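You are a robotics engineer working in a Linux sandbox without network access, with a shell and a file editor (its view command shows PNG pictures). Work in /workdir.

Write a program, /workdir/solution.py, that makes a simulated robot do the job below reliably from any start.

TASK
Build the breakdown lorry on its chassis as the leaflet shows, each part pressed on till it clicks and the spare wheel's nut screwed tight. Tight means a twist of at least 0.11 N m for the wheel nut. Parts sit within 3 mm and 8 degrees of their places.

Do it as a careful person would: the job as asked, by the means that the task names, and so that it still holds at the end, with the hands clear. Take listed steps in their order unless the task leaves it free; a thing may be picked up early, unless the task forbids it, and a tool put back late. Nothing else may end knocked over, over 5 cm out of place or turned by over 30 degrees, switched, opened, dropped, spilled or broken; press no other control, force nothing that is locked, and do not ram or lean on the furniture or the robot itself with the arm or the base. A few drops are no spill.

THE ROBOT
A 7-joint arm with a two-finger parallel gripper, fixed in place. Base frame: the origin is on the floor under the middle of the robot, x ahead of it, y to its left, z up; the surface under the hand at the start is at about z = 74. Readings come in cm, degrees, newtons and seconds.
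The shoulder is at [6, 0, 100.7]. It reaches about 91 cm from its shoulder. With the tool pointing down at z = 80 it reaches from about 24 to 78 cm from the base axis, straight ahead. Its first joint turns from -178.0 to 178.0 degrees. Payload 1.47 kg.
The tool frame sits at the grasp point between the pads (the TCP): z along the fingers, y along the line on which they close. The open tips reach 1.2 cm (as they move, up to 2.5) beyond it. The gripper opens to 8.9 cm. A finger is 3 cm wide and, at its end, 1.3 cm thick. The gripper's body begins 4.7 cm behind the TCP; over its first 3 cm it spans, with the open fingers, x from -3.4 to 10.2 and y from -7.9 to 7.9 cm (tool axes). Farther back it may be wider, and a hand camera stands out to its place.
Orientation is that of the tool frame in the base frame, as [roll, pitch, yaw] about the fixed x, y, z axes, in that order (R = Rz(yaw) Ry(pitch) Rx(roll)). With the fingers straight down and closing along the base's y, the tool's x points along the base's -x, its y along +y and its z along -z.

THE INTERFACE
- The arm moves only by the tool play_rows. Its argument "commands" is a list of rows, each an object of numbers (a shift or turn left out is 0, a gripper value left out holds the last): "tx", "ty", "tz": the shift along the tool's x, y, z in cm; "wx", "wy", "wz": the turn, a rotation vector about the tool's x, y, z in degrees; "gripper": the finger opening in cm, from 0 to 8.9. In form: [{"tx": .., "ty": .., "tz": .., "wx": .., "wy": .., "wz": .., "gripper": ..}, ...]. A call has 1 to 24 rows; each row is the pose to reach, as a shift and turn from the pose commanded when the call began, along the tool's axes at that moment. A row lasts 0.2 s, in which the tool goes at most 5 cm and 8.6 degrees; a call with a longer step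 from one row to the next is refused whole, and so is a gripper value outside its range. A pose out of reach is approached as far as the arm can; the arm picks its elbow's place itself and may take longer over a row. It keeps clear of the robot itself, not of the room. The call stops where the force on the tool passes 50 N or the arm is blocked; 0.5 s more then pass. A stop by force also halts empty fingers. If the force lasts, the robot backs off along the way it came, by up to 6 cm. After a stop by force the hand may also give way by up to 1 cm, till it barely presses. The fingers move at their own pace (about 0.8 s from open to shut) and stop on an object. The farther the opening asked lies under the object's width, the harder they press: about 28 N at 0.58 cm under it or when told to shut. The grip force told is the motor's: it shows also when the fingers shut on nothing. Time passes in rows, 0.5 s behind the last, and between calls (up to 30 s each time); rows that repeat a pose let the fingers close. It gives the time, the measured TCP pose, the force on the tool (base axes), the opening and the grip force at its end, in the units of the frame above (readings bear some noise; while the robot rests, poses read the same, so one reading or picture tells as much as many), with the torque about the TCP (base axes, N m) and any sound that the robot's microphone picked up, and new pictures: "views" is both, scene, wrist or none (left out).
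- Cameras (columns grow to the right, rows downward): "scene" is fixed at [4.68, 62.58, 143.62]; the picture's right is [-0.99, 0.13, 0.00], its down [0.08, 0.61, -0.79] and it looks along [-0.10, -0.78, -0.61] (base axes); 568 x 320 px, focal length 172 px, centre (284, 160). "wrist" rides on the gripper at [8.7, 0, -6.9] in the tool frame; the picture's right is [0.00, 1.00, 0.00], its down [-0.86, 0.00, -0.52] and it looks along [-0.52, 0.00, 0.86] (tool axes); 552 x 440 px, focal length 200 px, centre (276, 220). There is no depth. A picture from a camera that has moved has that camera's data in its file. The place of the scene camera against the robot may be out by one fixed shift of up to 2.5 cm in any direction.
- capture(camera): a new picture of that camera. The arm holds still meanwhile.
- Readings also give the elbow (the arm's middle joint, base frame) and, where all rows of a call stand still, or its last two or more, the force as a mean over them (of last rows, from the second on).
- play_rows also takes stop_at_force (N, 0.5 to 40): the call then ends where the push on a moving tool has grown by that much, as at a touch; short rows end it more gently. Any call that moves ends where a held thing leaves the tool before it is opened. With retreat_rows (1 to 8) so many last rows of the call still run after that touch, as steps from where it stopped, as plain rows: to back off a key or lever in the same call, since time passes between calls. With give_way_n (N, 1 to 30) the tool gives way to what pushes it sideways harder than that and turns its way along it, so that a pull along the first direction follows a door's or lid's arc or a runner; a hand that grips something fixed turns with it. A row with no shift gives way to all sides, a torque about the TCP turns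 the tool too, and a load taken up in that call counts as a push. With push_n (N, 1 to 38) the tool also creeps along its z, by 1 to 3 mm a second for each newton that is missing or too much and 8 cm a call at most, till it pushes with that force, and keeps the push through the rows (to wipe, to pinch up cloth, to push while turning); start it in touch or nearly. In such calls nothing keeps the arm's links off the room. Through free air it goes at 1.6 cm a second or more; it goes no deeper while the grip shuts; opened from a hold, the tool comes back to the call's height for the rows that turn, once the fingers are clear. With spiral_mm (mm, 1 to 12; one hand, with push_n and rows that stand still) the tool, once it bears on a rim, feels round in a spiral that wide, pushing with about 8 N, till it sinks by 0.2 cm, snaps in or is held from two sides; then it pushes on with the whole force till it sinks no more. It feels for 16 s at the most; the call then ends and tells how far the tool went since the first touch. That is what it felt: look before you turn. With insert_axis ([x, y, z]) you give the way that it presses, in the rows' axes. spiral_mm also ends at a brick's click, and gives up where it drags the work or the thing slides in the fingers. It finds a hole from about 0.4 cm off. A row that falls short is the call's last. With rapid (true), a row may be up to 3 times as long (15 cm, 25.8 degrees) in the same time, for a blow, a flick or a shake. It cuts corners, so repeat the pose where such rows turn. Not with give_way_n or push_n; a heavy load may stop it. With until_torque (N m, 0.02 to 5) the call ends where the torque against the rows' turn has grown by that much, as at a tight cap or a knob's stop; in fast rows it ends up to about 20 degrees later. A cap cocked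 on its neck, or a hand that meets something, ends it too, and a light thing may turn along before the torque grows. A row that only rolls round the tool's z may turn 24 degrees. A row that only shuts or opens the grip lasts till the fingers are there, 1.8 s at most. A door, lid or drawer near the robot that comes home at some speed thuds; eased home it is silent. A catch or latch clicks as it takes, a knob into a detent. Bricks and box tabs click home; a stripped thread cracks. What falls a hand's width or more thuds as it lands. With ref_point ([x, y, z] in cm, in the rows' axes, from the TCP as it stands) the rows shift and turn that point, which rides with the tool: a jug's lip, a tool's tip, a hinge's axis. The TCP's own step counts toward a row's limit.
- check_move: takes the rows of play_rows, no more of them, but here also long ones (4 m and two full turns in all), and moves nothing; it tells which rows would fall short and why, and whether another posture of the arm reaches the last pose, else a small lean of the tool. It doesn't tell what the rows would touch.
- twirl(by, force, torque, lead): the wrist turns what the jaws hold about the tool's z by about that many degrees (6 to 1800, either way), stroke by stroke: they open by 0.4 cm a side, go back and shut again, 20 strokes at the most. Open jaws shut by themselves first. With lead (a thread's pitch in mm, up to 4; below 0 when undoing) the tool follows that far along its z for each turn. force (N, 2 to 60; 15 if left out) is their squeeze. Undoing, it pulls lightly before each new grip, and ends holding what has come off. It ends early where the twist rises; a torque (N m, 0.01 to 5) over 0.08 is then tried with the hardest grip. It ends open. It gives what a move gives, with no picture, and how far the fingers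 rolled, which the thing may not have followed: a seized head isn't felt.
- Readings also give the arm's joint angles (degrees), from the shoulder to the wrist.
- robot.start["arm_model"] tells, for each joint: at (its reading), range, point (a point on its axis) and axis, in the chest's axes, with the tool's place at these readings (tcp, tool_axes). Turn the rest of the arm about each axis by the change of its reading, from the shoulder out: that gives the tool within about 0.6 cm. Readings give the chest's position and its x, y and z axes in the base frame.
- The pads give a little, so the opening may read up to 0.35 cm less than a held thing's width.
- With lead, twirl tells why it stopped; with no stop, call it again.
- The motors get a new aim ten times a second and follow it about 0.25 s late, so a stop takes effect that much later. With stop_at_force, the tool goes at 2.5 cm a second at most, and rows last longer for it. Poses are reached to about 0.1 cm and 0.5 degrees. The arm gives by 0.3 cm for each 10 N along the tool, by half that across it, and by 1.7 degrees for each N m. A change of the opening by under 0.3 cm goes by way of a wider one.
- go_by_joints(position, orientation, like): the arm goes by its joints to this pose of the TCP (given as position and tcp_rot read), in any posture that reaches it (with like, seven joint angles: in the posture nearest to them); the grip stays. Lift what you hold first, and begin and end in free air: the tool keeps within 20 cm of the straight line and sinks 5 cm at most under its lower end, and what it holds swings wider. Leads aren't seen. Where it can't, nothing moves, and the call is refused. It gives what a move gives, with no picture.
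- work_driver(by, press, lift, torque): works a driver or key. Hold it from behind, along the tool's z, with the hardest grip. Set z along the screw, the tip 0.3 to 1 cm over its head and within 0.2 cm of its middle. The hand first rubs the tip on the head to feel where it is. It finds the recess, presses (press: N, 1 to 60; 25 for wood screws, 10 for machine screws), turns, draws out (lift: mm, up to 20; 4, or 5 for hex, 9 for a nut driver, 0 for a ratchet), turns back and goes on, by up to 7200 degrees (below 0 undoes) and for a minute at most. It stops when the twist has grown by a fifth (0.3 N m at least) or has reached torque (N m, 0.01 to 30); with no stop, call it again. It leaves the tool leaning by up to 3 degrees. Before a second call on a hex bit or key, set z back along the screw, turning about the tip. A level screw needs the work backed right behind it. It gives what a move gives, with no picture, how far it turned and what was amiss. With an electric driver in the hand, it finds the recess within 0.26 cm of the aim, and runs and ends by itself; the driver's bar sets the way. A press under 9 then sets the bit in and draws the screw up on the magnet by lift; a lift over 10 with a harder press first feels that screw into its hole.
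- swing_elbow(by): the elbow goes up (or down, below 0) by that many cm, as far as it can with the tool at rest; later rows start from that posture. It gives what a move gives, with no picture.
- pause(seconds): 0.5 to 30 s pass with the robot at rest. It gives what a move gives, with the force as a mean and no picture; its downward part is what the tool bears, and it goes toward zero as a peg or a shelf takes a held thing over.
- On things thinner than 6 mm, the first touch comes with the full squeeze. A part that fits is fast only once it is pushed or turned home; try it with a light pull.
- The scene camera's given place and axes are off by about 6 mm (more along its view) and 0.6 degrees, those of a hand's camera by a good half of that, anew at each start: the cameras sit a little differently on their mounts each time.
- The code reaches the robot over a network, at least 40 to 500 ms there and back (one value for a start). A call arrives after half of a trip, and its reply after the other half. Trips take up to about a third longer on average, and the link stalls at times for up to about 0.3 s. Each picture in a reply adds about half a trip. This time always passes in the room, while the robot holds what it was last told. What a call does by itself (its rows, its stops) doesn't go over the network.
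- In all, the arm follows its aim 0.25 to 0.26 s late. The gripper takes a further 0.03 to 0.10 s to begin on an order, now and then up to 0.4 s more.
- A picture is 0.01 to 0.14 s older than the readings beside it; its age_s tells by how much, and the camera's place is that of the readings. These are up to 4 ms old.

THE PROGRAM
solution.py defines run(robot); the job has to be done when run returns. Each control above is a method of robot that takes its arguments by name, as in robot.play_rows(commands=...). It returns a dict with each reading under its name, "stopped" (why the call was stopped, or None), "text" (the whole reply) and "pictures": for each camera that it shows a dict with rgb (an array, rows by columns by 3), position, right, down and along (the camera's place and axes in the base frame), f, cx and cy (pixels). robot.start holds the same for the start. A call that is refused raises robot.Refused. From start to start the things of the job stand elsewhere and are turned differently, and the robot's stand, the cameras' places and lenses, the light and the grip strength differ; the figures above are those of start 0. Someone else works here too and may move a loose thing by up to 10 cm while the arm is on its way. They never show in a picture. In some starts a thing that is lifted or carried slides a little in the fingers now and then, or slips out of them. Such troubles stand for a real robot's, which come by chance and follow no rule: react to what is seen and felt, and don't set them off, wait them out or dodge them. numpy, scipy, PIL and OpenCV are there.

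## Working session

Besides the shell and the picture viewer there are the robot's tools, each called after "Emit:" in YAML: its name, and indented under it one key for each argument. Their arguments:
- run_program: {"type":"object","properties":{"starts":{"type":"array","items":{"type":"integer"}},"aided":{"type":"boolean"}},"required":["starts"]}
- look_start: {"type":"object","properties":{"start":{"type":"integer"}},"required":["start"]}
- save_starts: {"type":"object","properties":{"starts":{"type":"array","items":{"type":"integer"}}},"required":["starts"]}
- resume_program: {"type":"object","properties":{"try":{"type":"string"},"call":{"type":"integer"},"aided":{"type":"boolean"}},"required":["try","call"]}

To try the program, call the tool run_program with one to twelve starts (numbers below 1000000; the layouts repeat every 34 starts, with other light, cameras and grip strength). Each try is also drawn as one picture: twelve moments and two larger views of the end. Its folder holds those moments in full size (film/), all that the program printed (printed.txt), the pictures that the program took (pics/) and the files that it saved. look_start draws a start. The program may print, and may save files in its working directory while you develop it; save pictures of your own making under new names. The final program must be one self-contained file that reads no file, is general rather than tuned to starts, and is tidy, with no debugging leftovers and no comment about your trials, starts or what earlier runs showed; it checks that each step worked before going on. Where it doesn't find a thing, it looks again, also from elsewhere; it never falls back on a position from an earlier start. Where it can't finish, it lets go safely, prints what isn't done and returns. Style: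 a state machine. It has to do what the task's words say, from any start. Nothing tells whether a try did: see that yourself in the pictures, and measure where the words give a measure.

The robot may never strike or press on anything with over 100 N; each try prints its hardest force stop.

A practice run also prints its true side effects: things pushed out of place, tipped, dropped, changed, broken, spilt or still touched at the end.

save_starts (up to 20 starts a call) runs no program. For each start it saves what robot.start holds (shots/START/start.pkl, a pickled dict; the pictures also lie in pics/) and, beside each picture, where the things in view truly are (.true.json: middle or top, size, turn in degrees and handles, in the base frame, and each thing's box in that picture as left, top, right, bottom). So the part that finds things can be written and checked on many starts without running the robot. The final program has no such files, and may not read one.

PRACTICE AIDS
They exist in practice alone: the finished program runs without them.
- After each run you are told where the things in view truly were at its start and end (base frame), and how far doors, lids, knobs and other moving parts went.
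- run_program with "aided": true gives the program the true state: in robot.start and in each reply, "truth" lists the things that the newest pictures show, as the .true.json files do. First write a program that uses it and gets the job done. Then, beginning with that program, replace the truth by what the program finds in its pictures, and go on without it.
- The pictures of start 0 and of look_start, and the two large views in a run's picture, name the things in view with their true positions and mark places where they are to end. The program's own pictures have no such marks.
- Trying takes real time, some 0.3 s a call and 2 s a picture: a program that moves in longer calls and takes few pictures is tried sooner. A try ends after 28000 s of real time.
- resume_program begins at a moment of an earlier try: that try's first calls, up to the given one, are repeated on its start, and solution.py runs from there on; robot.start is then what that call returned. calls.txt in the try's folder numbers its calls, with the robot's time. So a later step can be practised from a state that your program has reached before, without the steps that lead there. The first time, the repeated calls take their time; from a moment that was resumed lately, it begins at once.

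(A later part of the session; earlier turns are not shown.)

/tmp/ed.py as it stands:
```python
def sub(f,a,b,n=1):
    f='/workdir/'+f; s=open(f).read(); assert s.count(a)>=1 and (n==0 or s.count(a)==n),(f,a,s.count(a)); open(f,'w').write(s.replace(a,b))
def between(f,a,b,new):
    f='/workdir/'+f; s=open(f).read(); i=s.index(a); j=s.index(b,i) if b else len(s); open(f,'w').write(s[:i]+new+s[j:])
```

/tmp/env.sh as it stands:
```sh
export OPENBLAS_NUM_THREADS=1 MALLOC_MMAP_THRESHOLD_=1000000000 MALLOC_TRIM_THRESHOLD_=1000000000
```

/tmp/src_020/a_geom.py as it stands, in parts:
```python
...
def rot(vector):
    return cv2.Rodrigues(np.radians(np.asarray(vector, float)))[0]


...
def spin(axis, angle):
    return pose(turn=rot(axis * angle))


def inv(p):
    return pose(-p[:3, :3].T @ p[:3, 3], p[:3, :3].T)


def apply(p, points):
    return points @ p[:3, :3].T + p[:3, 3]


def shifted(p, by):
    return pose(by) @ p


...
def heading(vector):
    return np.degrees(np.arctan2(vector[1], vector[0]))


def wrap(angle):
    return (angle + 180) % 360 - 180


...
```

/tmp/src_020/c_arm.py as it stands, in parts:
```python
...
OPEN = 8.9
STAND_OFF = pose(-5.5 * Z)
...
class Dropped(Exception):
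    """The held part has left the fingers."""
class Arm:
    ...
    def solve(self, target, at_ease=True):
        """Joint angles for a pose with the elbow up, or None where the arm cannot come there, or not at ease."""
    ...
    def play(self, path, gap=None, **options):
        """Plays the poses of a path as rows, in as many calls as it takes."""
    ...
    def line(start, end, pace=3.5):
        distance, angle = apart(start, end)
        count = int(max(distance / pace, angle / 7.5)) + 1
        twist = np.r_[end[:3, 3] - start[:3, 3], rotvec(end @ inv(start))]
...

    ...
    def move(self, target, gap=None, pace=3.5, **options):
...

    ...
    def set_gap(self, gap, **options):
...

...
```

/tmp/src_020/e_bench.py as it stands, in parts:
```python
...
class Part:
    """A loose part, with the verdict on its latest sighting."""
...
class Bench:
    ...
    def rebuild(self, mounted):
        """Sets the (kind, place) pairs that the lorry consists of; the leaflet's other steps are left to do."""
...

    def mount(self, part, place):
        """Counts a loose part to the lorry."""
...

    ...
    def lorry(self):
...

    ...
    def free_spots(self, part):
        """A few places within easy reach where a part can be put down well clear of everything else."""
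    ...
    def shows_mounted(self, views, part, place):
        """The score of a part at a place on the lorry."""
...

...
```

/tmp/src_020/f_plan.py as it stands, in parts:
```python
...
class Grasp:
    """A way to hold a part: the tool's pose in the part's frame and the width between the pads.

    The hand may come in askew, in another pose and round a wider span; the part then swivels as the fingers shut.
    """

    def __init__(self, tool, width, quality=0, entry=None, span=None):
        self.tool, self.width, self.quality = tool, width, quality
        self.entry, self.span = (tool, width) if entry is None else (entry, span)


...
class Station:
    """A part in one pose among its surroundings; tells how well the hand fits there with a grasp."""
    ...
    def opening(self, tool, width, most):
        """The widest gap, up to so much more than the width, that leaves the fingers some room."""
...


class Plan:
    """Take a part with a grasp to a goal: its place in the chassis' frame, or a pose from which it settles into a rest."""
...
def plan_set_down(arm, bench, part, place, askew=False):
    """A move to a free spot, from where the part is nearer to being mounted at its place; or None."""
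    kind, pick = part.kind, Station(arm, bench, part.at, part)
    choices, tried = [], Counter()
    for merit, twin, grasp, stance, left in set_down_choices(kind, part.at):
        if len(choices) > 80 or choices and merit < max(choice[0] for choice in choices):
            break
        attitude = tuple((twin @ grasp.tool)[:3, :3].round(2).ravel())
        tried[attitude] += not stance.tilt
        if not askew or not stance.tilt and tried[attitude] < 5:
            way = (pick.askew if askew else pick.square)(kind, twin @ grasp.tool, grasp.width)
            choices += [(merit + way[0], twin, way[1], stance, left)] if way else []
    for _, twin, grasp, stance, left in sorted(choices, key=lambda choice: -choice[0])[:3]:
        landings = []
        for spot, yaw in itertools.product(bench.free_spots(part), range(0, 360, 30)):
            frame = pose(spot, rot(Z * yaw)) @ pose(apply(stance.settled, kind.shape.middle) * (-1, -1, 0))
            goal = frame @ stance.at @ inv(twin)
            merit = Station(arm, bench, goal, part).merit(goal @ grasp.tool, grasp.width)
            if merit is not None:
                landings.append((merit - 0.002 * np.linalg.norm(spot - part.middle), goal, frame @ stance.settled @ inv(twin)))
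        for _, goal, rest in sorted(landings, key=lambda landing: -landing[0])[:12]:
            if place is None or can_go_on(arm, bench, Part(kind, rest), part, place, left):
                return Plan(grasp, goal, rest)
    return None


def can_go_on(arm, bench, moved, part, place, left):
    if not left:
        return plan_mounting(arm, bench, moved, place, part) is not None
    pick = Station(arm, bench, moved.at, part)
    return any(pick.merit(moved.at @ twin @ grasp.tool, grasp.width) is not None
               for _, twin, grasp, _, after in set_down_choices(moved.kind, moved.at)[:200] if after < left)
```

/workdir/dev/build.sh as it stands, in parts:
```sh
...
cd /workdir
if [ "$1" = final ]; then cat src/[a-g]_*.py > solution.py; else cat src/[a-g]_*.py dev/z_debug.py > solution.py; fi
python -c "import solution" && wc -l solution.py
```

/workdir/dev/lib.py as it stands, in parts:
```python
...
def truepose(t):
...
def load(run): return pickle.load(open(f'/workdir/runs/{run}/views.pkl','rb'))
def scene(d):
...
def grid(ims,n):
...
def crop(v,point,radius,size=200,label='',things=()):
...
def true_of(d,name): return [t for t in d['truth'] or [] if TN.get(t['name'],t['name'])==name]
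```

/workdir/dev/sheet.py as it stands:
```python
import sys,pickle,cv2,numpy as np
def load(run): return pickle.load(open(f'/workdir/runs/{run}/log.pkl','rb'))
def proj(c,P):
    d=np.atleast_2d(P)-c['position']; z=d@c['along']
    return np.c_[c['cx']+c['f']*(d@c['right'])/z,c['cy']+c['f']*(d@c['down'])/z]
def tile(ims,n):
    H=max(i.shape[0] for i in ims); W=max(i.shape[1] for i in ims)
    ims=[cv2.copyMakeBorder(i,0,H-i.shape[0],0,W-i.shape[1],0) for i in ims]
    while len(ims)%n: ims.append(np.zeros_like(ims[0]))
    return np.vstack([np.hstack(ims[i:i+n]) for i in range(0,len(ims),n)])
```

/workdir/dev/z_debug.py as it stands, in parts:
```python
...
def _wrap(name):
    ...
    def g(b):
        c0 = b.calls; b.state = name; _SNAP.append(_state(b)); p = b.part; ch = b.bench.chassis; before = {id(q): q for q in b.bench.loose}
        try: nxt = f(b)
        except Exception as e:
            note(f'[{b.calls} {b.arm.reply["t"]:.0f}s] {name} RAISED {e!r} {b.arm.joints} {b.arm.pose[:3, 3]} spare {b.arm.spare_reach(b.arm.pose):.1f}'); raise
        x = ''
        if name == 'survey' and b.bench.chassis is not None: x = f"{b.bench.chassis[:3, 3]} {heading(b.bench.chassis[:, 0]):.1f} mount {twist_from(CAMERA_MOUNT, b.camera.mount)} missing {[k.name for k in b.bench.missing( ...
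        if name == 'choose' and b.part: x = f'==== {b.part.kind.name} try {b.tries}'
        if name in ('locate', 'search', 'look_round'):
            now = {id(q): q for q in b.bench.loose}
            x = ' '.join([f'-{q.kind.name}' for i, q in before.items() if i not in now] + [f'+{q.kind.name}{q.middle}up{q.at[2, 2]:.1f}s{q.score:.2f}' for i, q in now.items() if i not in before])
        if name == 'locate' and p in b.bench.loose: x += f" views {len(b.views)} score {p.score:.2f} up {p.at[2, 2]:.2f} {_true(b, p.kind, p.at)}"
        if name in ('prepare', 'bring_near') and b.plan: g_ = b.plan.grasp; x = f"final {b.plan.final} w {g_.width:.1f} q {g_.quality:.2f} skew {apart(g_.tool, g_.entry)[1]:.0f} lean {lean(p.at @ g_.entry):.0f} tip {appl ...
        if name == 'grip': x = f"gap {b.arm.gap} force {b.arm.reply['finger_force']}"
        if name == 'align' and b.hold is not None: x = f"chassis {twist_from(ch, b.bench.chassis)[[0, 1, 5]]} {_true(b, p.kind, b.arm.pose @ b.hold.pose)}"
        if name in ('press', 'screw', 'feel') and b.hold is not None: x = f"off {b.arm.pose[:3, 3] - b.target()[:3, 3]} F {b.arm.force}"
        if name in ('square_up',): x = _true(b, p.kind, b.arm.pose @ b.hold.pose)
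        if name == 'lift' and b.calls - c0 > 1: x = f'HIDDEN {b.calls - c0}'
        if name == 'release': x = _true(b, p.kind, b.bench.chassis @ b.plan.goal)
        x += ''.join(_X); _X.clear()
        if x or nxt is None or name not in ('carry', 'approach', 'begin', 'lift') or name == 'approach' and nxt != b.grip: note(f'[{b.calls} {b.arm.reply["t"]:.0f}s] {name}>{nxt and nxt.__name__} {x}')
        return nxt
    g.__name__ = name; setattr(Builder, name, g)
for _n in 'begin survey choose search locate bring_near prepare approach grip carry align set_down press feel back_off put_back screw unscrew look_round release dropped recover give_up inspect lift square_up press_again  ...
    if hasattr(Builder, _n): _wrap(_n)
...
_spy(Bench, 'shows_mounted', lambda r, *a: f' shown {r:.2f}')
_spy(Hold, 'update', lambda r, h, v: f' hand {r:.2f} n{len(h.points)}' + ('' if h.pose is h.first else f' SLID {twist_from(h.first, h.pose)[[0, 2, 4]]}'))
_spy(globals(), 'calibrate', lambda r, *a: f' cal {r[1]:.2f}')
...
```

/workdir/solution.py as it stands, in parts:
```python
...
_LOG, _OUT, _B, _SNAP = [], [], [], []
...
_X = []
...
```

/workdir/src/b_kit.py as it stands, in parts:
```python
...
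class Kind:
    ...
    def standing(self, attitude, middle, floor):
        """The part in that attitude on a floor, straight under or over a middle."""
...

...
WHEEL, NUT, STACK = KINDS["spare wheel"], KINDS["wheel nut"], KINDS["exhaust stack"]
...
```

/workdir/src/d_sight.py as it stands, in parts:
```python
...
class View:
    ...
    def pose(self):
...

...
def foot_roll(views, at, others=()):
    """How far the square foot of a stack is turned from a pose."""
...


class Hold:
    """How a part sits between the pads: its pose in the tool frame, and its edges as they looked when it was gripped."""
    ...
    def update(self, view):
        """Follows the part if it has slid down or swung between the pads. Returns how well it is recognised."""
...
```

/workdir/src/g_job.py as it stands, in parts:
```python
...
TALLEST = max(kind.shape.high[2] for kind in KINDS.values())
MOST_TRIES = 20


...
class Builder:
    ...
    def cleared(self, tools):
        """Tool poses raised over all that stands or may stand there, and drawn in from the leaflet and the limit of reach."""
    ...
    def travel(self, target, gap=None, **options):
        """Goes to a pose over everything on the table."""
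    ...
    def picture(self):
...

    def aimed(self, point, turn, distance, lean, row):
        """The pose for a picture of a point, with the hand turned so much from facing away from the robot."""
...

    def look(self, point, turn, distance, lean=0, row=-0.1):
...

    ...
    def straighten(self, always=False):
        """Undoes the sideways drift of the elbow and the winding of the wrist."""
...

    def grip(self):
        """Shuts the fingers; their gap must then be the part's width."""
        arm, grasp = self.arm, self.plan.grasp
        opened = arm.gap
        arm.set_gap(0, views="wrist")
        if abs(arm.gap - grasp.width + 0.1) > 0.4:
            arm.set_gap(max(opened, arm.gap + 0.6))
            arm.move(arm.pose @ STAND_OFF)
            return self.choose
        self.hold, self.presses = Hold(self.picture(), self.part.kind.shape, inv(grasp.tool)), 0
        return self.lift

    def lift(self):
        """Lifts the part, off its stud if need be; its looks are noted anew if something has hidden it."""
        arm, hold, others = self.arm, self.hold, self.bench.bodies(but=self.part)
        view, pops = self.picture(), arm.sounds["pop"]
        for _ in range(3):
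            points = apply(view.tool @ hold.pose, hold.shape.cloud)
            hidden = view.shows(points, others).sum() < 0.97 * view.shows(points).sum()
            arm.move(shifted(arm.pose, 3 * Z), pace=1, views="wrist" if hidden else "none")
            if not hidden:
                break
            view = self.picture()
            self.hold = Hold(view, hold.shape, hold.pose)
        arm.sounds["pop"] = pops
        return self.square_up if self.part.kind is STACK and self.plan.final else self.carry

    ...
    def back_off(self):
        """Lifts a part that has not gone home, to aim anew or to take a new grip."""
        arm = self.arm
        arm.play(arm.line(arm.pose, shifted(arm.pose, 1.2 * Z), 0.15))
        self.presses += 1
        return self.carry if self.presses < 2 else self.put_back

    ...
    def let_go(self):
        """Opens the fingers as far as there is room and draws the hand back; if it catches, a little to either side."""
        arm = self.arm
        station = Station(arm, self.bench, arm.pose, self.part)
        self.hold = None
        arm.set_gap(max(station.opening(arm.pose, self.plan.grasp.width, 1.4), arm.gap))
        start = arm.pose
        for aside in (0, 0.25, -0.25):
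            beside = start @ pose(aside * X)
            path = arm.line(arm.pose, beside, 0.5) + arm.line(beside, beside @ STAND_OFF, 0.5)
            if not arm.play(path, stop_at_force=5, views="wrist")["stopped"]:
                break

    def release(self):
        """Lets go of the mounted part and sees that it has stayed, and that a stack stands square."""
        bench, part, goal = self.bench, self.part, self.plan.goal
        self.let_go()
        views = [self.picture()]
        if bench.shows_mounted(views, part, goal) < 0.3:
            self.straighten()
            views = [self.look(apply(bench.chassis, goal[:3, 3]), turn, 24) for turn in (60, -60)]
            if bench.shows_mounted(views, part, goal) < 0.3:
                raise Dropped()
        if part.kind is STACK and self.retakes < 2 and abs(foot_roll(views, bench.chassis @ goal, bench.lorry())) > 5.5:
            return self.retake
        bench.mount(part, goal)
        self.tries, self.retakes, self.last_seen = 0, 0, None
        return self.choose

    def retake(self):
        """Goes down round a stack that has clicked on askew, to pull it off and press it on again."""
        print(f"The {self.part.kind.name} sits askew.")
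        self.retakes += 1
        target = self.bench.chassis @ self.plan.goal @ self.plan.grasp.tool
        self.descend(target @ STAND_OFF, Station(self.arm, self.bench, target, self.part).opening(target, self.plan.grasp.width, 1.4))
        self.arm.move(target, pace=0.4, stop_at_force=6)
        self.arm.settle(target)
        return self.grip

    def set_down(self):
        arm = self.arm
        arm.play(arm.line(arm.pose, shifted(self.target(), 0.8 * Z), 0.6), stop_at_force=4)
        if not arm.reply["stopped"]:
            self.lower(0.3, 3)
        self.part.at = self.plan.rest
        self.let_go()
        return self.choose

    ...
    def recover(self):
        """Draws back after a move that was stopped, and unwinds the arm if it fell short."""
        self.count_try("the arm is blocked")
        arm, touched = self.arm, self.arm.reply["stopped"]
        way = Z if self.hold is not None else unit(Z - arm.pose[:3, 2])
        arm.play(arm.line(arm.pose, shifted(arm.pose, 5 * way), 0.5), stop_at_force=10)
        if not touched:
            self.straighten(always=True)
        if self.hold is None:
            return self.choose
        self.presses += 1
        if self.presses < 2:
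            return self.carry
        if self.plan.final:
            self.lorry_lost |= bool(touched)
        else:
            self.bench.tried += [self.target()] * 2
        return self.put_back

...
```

View /workdir/dev/v.png

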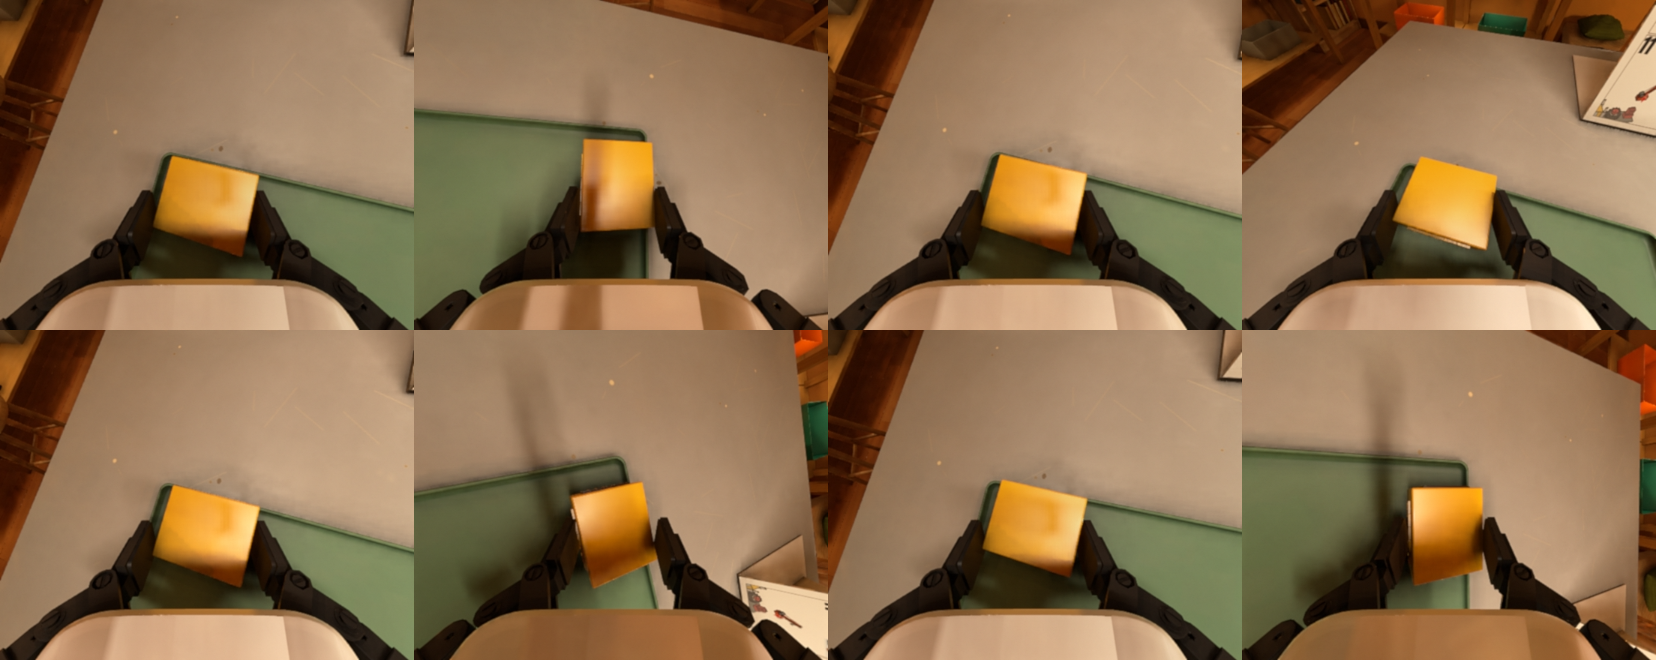

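```bash
cd /workdir; grep -n -A26 '==== bonnet try 1$' runs/027_start39/trace.txt | cut -c1-230; grep -h ' ! .* press ' runs/02[057]_*/trace.txt | awk '{s=($0~/snap/)?"snap":"none"; c[s]++} END{for(k in c) print k,c[k]}'; grep -h 'press>\|feel>' runs/02[057]_*/trace.txt | grep -v 'press>release\|press>screw' | cut -c1-140
```

```text
67:[169 468s] choose>locate ==== bonnet try 1
68-[172 481s] locate>prepare  views 2 score 0.70 up 1.00 est-true [0.   0.05 0.  ] -0.4 tilt 0 lead 348
69-[172 481s] prepare>approach final True w 5.8 q 1.96 skew 0 lean 0 tip [0.   0.   2.15]
70-[178 501s] approach>grip  above 0.64
71-[179 503s] grip>lift gap 5.78 force 23.5
72-[182 512s] align>press chassis [ 0.01 -0.06  0.02] est-true [0.01 0.08 0.04] 0.1 tilt 0 hand 0.97 n847 track 0.65
73-     ! 188 press stopped in row 8: the force on the tool changed  None [-0.5, 0.3, -0.2] [56.96, 12.97, 84.91] 
74-[188 523s] press>feel off [-0.01  0.04  0.07] F [-0.5  0.3 -0.2]
75-     ! 189 feel stopped in row 2: it sank and bears again, or is None [0.8, -0.2, -0.3] [56.94, 13.42, 84.46] 
76-[189 539s] feel>back_off off [-0.03  0.49 -0.38] F [-0.05  0.16  7.48]
77-     ! 190 back_off None pop [0.6, 0.0, 0.3] [56.97, 13.46, 85.6] 
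78-[190 541s] back_off>carry 
79-     ! 192 carry stopped in row 7: the force on the tool changed  None [0.4, 0.6, 1.0] [56.87, 12.99, 91.22] 
80-[192 546s] carry RAISED Blocked("stopped in row 7: the force on the tool changed by as much as was asked; the commanded pose now lies on the row's line, as far along as the tool got") [  9.1  13.8   5.7 108.9  -1.8  57.8 -74.2]
81-[193 548s] recover>put_back 
82-[193 548s] put_back>carry 
83-[195 555s] align>set_down chassis [0. 0. 0.] est-true [ 0.02 -0.08 -0.08] 0.5 tilt 1 hand 0.81 n847 SLID [-0.54 -0.31 -5.  ]
84-     ! 197 set_down stopped in row 10: the force on the tool changed None [-0.3, -0.9, 1.3] [61.34, 40.57, 78.56] 
85-[199 566s] set_down>choose 
86-[199 566s] choose>survey ==== bonnet try 2
87-[213 621s] survey>choose [56.91  3.02 80.55] -90.2 mount [ 0.29  0.08 -0.21 -0.28  0.03  0.15] missing [] cal 0.69
88-[213 621s] choose>inspect ==== bonnet try 2
89-[216 650s] inspect>press_again  track 0.66 kept 7/7
90-     ! 219 press_again stopped in row 16: the force on the tool changed None [0.1, 0.1, -0.4] [56.84, 17.68, 84.64] 
91-     ! 223 press_again stopped in row 16: the force on the tool changed None [-0.4, 0.2, 1.0] [56.91, 6.39, 90.45] 
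92-     ! 227 press_again stopped in row 17: the force on the tool changed None [-0.2, 0.0, 1.4] [56.93, 13.07, 85.91] 
93-     ! 232 press_again stopped in row 16: the force on the tool changed None [-0.4, -0.4, 1.2] [56.91, 0.76, 85.64] 
none 42
snap 343
[231 667s] press>feel off [-0.01 -0.    1.18] F [0.  0.6 1.3]
[232 671s] feel>release off [-0.04  0.1  -0.03] F [-1.31  1.01  6.31]
[252 722s] press>feel off [ 0.   -0.02  1.09] F [0.4 0.5 0.8]
[253 729s] feel>screw off [-0.04  0.06  0.58] F [0.67 1.23 7.63]
[268 797s] press>feel off [ 0.03 -0.    0.96] F [-2.   0.8  0.8]
[269 804s] feel>screw off [-0.19  0.02  0.51] F [-1.05  1.03  7.35]
[253 725s] press>feel off [-0.01 -0.03  1.1 ] F [-0.7  0.3  0.5]
[254 731s] feel>screw off [-0.03 -0.    0.59] F [0.11 1.02 7.85]
[206 629s] press>feel off [ 0.02 -0.03  1.11] F [-0.8 -0.4  1.1]
[207 632s] feel>release off [ 0.03 -0.03 -0.01] F [-2.4  -1.46  5.52]
[205 575s] press>feel off [0.06 0.01 1.16] F [0.1 0.2 0.1]
[206 577s] feel>release off [-0.02  0.05  0.04] F [-2.7   0.11  5.68]
[224 682s] press>feel off [ 0.01 -0.02  1.19] F [-1.7 -1.   0.3]
[225 685s] feel>release off [ 0.03 -0.01  0.07] F [-2.62 -0.29  5.42]
[270 755s] press>feel off [ 0.02 -0.    0.88] F [-0.6  0.2  0.3]
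[271 773s] feel>screw off [-0.08 -0.03  0.5 ] F [-0.72 -0.1   7.44]
[280 953s] press>feel off [ 0.04 -0.03  0.12] F [-0.8  2.9 -0.8]
[281 956s] feel>release off [ 0.02  0.02 -0.04] F [-2.18  2.24  6.36]
[209 616s] press>feel off [0.09 0.01 1.  ] F [-0.5  0.4 -0.1]
[210 619s] feel>release off [ 0.    0.01 -0.08] F [-2.27  0.92  5.93]
[213 703s] press>feel off [0.06 0.   3.03] F [-0.2  0.1 -0.3]
[214 707s] feel>release off [-0.02  0.03  0.08] F [-1.17  1.42  3.95]
[236 771s] press>feel off [0.04 0.02 1.  ] F [-0.6  0.1  0.6]
[237 778s] feel>screw off [-0.06  0.08  0.57] F [-0.25  1.59  7.78]
[207 623s] press>feel off [0.01 0.02 1.08] F [-1.   1.   0.8]
[208 626s] feel>release off [-0.04  0.06 -0.03] F [-1.73  1.48  5.82]
[235 765s] press>feel off [0.08 0.08 2.97] F [-0.2 -0.5  1.1]
[236 770s] feel>release off [-0.    0.08 -0.07] F [-2.39  0.24  4.62]
[188 523s] press>feel off [-0.01  0.04  0.07] F [-0.5  0.3 -0.2]
[189 539s] feel>back_off off [-0.03  0.49 -0.38] F [-0.05  0.16  7.48]
[209 659s] press>feel off [ 0.04 -0.    1.01] F [-0.1  0.2 -0.3]
[210 677s] feel>release off [-0.27 -0.11 -0.05] F [-0.74 -0.62  7.31]
[35 134s] press>feel off [0.08 0.08 0.37] F [-0.9  0.1  0.3]
[36 136s] feel>release off [ 0.02 -0.03  0.02] F [-2.65 -1.41  6.67]
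```

```bash
cd /workdir; . /tmp/env.sh; cat > dev/q4.py <<'E'
from lib import *
out=[]
for run in sorted(glob.glob('/workdir/runs/027_*')):
  run=run.split('/')[-1]; L=load(run); k=0
  for d in L:
    if d['part'] and d['part'][0]=='exhaust stack' and (d['state'] in('square_up','release','align') or d['state'].startswith('x_')):
        out.append((run,d))
pickle.dump(out,open('/tmp/stack27.pkl','wb'))
E
cat > dev/q5.py <<'E'
from lib import *
D=pickle.load(open('/tmp/stack27.pkl','rb')); R={}; ims={}
for run,d in D:
    if d['state'] in('align','square_up'): continue
    v,B=scene(d); at=B.chassis@d['plan'][2]
    if d['state'] in ('x_rear','x_diag','x_side'): B.rebuild(B.mounted[:-1])
    T=true_of(d,'exhaust stack'); t=min(T,key=lambda t:np.linalg.norm(truepose(t)[:3,3]-at[:3,3]),default=None)
    if not t or np.linalg.norm(at[:3,3]-truepose(t)[:3,3])>1: print('none',run,d['state']); continue
    true=(wrap(t['yaw']-heading(at[:,0]))+45)%90-45
    r=foot_roll([v],at,B.lorry()); R.setdefault(d['state'],[]).append((true,r))
    ims.setdefault(d['state'],[]).append(crop(v,apply(at,Z*1),2.2,160,f'{run[9:]} {true:.0f} {r:.0f}'))
for k,e in R.items():
    e=np.array(e); print(k,len(e),'rms %.1f'%np.sqrt(np.mean((e[:,1]-e[:,0])**2)),(e[:,1]-e[:,0]).round(1))
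print(np.array(R['release'])[:,0].round(1))
cv2.imwrite('/workdir/dev/v.png',grid(sum([x[:10]+[x[0]*0]*(10-len(x[:10])) for x in ims.values()],[]),10))
E
cd dev; python q4.py; python q5.py
```

```text
x_held 16 rms 1.7 [ 0.  -1.5  1.4 -1.3  1.1 -0.1  0.5 -0.2 -1.  -0.6  1.2  5.4 -0.6 -2.7  0.1 -1.4]
release 16 rms 3.1 [-3.5  1.8 -4.9  2.3 -3.9 -2.7  1.   1.1 -4.6  3.8  1.   1.6 -4.8 -3.5 -2.3  2.5]
x_rear 16 rms 2.7 [-0.7  2.8 -1.8 -0.3 -3.5 -6.7  2.8  0.2 -4.3 -3.  -0.8  2.9 -2.2  0.2  0.3 -0. ]
x_diag 16 rms 0.9 [ 1.4 -0.8 -0.2 -1.2  1.3 -0.5 -0.4 -0.6  0.8  0.1  0.2  0.4 -1.1 -1.4  0.8 -1.7]
x_side 13 rms 6.0 [  3.2  10.2  -0.3 -10.5  11.1   1.4  -2.2  -0.9   3.7   2.7  -1.8  -9.6   0. ]
[ 0.2  0.3  0.4  0.4  0.1  0.2 -1.   0.9  1.3 -1.7 -0.7 -0.7  0.9  1.   0.3  0.4]
```

View /workdir/dev/v.png

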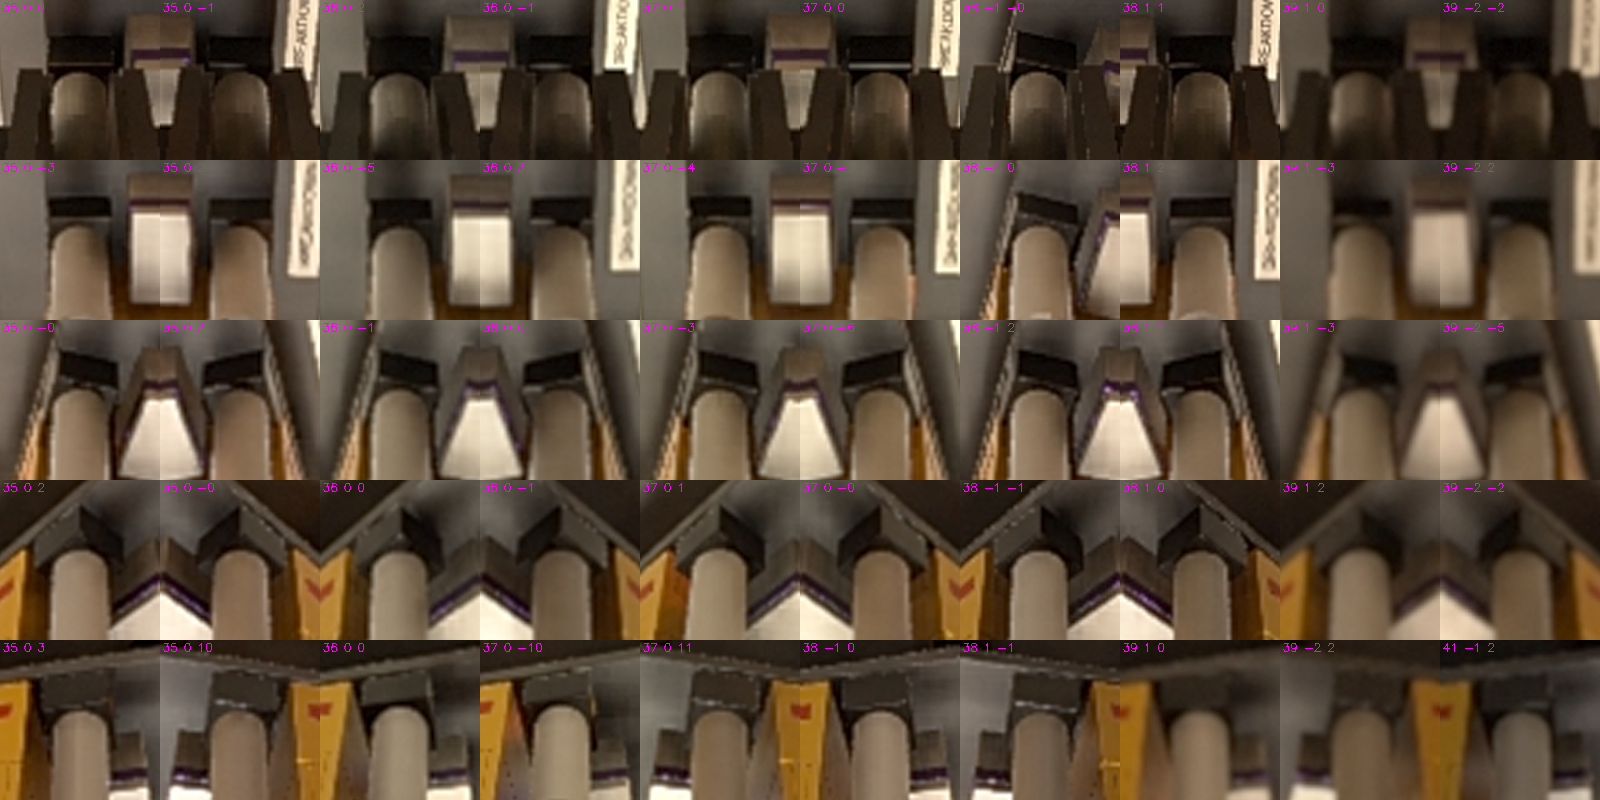

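```bash
cd /workdir; . /tmp/env.sh; cp -r src /tmp/src_027; cat > /tmp/e1.py <<'E'
exec(open('/tmp/ed.py').read())
f='src/f_plan.py'
between(f,'''    for _, twin, grasp, stance, left in sorted(choices, key=lambda choice: -choice[0])[:3]:''','def can_go_on','''    for _, twin, grasp, stance, left in sorted(choices, key=lambda choice: -choice[0])[:3]:
        for plan in landings(arm, bench, part, grasp, stance.at @ inv(twin), stance.settled @ inv(twin))[:12]:
            if place is None or can_go_on(arm, bench, Part(kind, plan.rest), part, place, left):
                return plan
    return None


def plan_shift(arm, bench, part, grasp):
    """A move to a free spot for a part that is pinched askew, just as it lies; or None."""
    lying = part.kind.standing(part.at, np.zeros(3), 0)
    plans = landings(arm, bench, part, Grasp(grasp.entry, grasp.width), lying, lying, grasp.span)
    return plans[0] if plans else None


def landings(arm, bench, part, grasp, carried, settled, span=None):
    """Plans to let a part go on a free spot in one attitude, from which it settles into another; the best come first."""
    plans = []
    for spot, yaw in itertools.product(bench.free_spots(part), range(0, 360, 30)):
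        frame = pose(spot, rot(Z * yaw)) @ pose(apply(settled, part.kind.shape.middle) * (-1, -1, 0))
        goal = frame @ carried
        merit = Station(arm, bench, goal, part).merit(goal @ grasp.tool, grasp.width, span)
        if merit is not None:
            plans.append((merit - 0.002 * np.linalg.norm(spot - part.middle), Plan(grasp, goal, frame @ settled)))
    return [plan for _, plan in sorted(plans, key=lambda pair: -pair[0])]


''')
sub(f,"round a wider span; the part then swivels as the fingers shut.","round a wider span; the part may then swivel as the fingers shut.")
f='src/g_job.py'
between(f,'    def grip(self):','    def lift(self):','''    def grip(self):
        """Shuts the fingers; their gap must then be the part's width, or its span if it has stayed askew."""
        arm, grasp = self.arm, self.plan.grasp
        opened = arm.gap
        arm.set_gap(0, views="wrist")
        if abs(arm.gap - grasp.width + 0.1) > 0.4:
            askew = grasp.width < arm.gap < grasp.span + 0.3
            self.plan = plan_shift(arm, self.bench, self.part, grasp) if askew else None
        if not self.plan:
            arm.set_gap(max(opened, arm.gap + 0.6))
            arm.move(arm.pose @ STAND_OFF)
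            return self.choose
        self.hold, self.presses = Hold(self.picture(), self.part.kind.shape, inv(self.plan.grasp.tool)), 0
        return self.lift

''')
sub(f,'''        arm.play(arm.line(arm.pose, shifted(arm.pose, 1.2 * Z), 0.15))
        self.presses += 1
''','''        arm.play(arm.line(arm.pose, shifted(arm.pose, 1.2 * Z), 0.15), views="wrist")
        self.hold.update(self.picture())
        self.presses += 1
''')
sub(f,'''        arm.set_gap(max(station.opening(arm.pose, self.plan.grasp.width, 1.4), arm.gap))
''','''        arm.set_gap(station.opening(arm.pose, max(self.plan.grasp.width, arm.gap), 1.4))
''')
between(f,'    def release(self):','    def set_down(self):','''    def release(self):
        """Lets go of the mounted part and sees that it has stayed."""
        bench, part, goal = self.bench, self.part, self.plan.goal
        self.let_go()
        if bench.shows_mounted([self.picture()], part, goal) < 0.3:
            self.straighten()
            views = [self.look(apply(bench.chassis, goal[:3, 3]), turn, 24) for turn in (60, -60)]
            if bench.shows_mounted(views, part, goal) < 0.3:
                raise Dropped()
        bench.mount(part, goal)
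        self.tries, self.last_seen = 0, None
        return self.check_stack if part.kind is STACK else self.choose

    def check_stack(self):
        """Looks at a corner of a stack's foot; if the stack has clicked on askew, it is pulled off and mounted anew."""
        bench, goal = self.bench, self.plan.goal
        at, corner = bench.chassis @ goal, heading(bench.chassis[:, 0]) + 45 * np.sign(goal[1, 3])
        tool = self.cleared([self.camera.aimed(apply(at, 0.8 * Z), corner, 17, -12, 0)])[0]
        if self.arm.solve(tool, at_ease=False) is not None:
            self.travel(tool, OPEN, views="wrist")
        self.views, earlier = [self.picture()], bench.mounted[:-1]
        roll = foot_roll(self.views, at, [(kind.shape, bench.chassis @ place) for kind, place in earlier])
        if abs(roll) < 5 or self.retakes >= MOST_RETAKES:
            return self.choose
        print("The exhaust stack sits askew.")
        self.retakes += 1
        self.part.at = at @ spin(Z, roll)
        bench.rebuild(earlier)
        bench.loose.append(self.part)
        return self.prepare

''')
sub(f,"MOST_TRIES = 20\n","MOST_TRIES, MOST_RETAKES = 20, 4\n")
sub(f,'''        if self.hold is None:
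            return self.choose
        self.presses += 1
''','''        if self.hold is None:
            return self.choose
        self.hold.update(self.picture())
        self.presses += 1
''')
f='dev/z_debug.py'
sub(f,"press_again retake'","press_again check_stack'")
sub(f,"('' if h.pose is h.first else","('' if np.allclose(h.pose, h.first) else")
sub(f,"        if name == 'release': x =","        if name in ('release', 'check_stack'): x =")
sub(f,'''x = f"gap {b.arm.gap} force {b.arm.reply['finger_force']}"''','''x = f"gap {b.arm.gap} force {b.arm.reply['finger_force']} w {b.plan and b.plan.grasp.width}"''')
E
python /tmp/e1.py; sh dev/build.sh
cat > dev/q7.py <<'E'
from lib import *
D=pickle.load(open('/tmp/stack27.pkl','rb')); E=[]
for run,d in D:
    if d['state']!='x_diag': continue
    v,B=scene(d); at=B.chassis@d['plan'][2]
    t=min(true_of(d,'exhaust stack'),key=lambda t:np.linalg.norm(truepose(t)[:3,3]-at[:3,3]))
    true=(wrap(t['yaw']-heading(at[:,0]))+45)%90-45
    oth=[(k.shape,B.chassis@p) for k,p in B.mounted[:-1]]
    E.append([foot_roll([v],at@spin(Z,-o),oth)-true-o for o in (0,6,-6,9,-9,15,-15,30)])
print(np.array(E).round(1))
E
cd dev; python q7.py
```

```text
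2287 solution.py
[[ 0.6  0.7  0.7  2.3  0.7  0.7  2.3  0.7]
 [-0.4 -2.   0.  -3.4  0.3 -1.2 -0.  -2. ]
 [-0.8 -1.5 -0.4 -3.3  9.8 -8.6  6.8 -9.8]
 [-0.6 -1.2 -0.2 -1.9 -1.  -1.  -0.5 -1.2]
 [ 1.8  1.9  1.9  1.8  1.9  1.9  2.8  1.9]
 [-0.4  0.   0.  -0.9 -0.3 -0.3 -0.3 -0.5]
 [-0.8 -0.3 -0.3 -0.5  0.5 -1.  -0.5 -0.3]
 [-0.7 -0.5 -0.5 -0.7 -0.8 -0.8 -0.7 -0.5]
 [-0.9 -1.  -1.  -1.2 -1.  -1.  -1.2 -1. ]
 [ 1.8  1.3  1.3  0.9  1.5  1.1  0.9  1.3]
 [ 0.3  0.2  0.2  0.4  0.3  0.3  0.4  0.2]
 [ 1.6  1.4  1.4  1.7  1.6  1.6  1.7  1.4]
 [-1.1 -0.9 -0.9 -1.  -0.8 -0.8 -1.  -0.9]
 [-0.3 -0.2 -0.2 -0.3 -0.4 -0.4 -0.3 -0.2]
 [ 2.1  1.4  1.4 -0.2  1.6  1.7  3.6  1.4]
 [-0.6 -0.2 -0.2 -0.6 -0.2 -0.2 -0.5 -0.2]]
```

```bash
cd /workdir; cat > /tmp/x3.py <<'E'

_fr = foot_roll
_FORCED = []
def foot_roll(views, at, others=()):
    r = _fr(views, at, others); b = _B[0]
    if b.state == 'check_stack' and not _FORCED and len(b.bench.mounted) == 12 + int(b.bench.stand[0, 3] * 1000) % 2:
        _FORCED.append(1); _X.append(' FORCED'); return 6
    return r
E
cat /tmp/x3.py >> solution.py; python -c "import solution"
```

```text
(no output)
```

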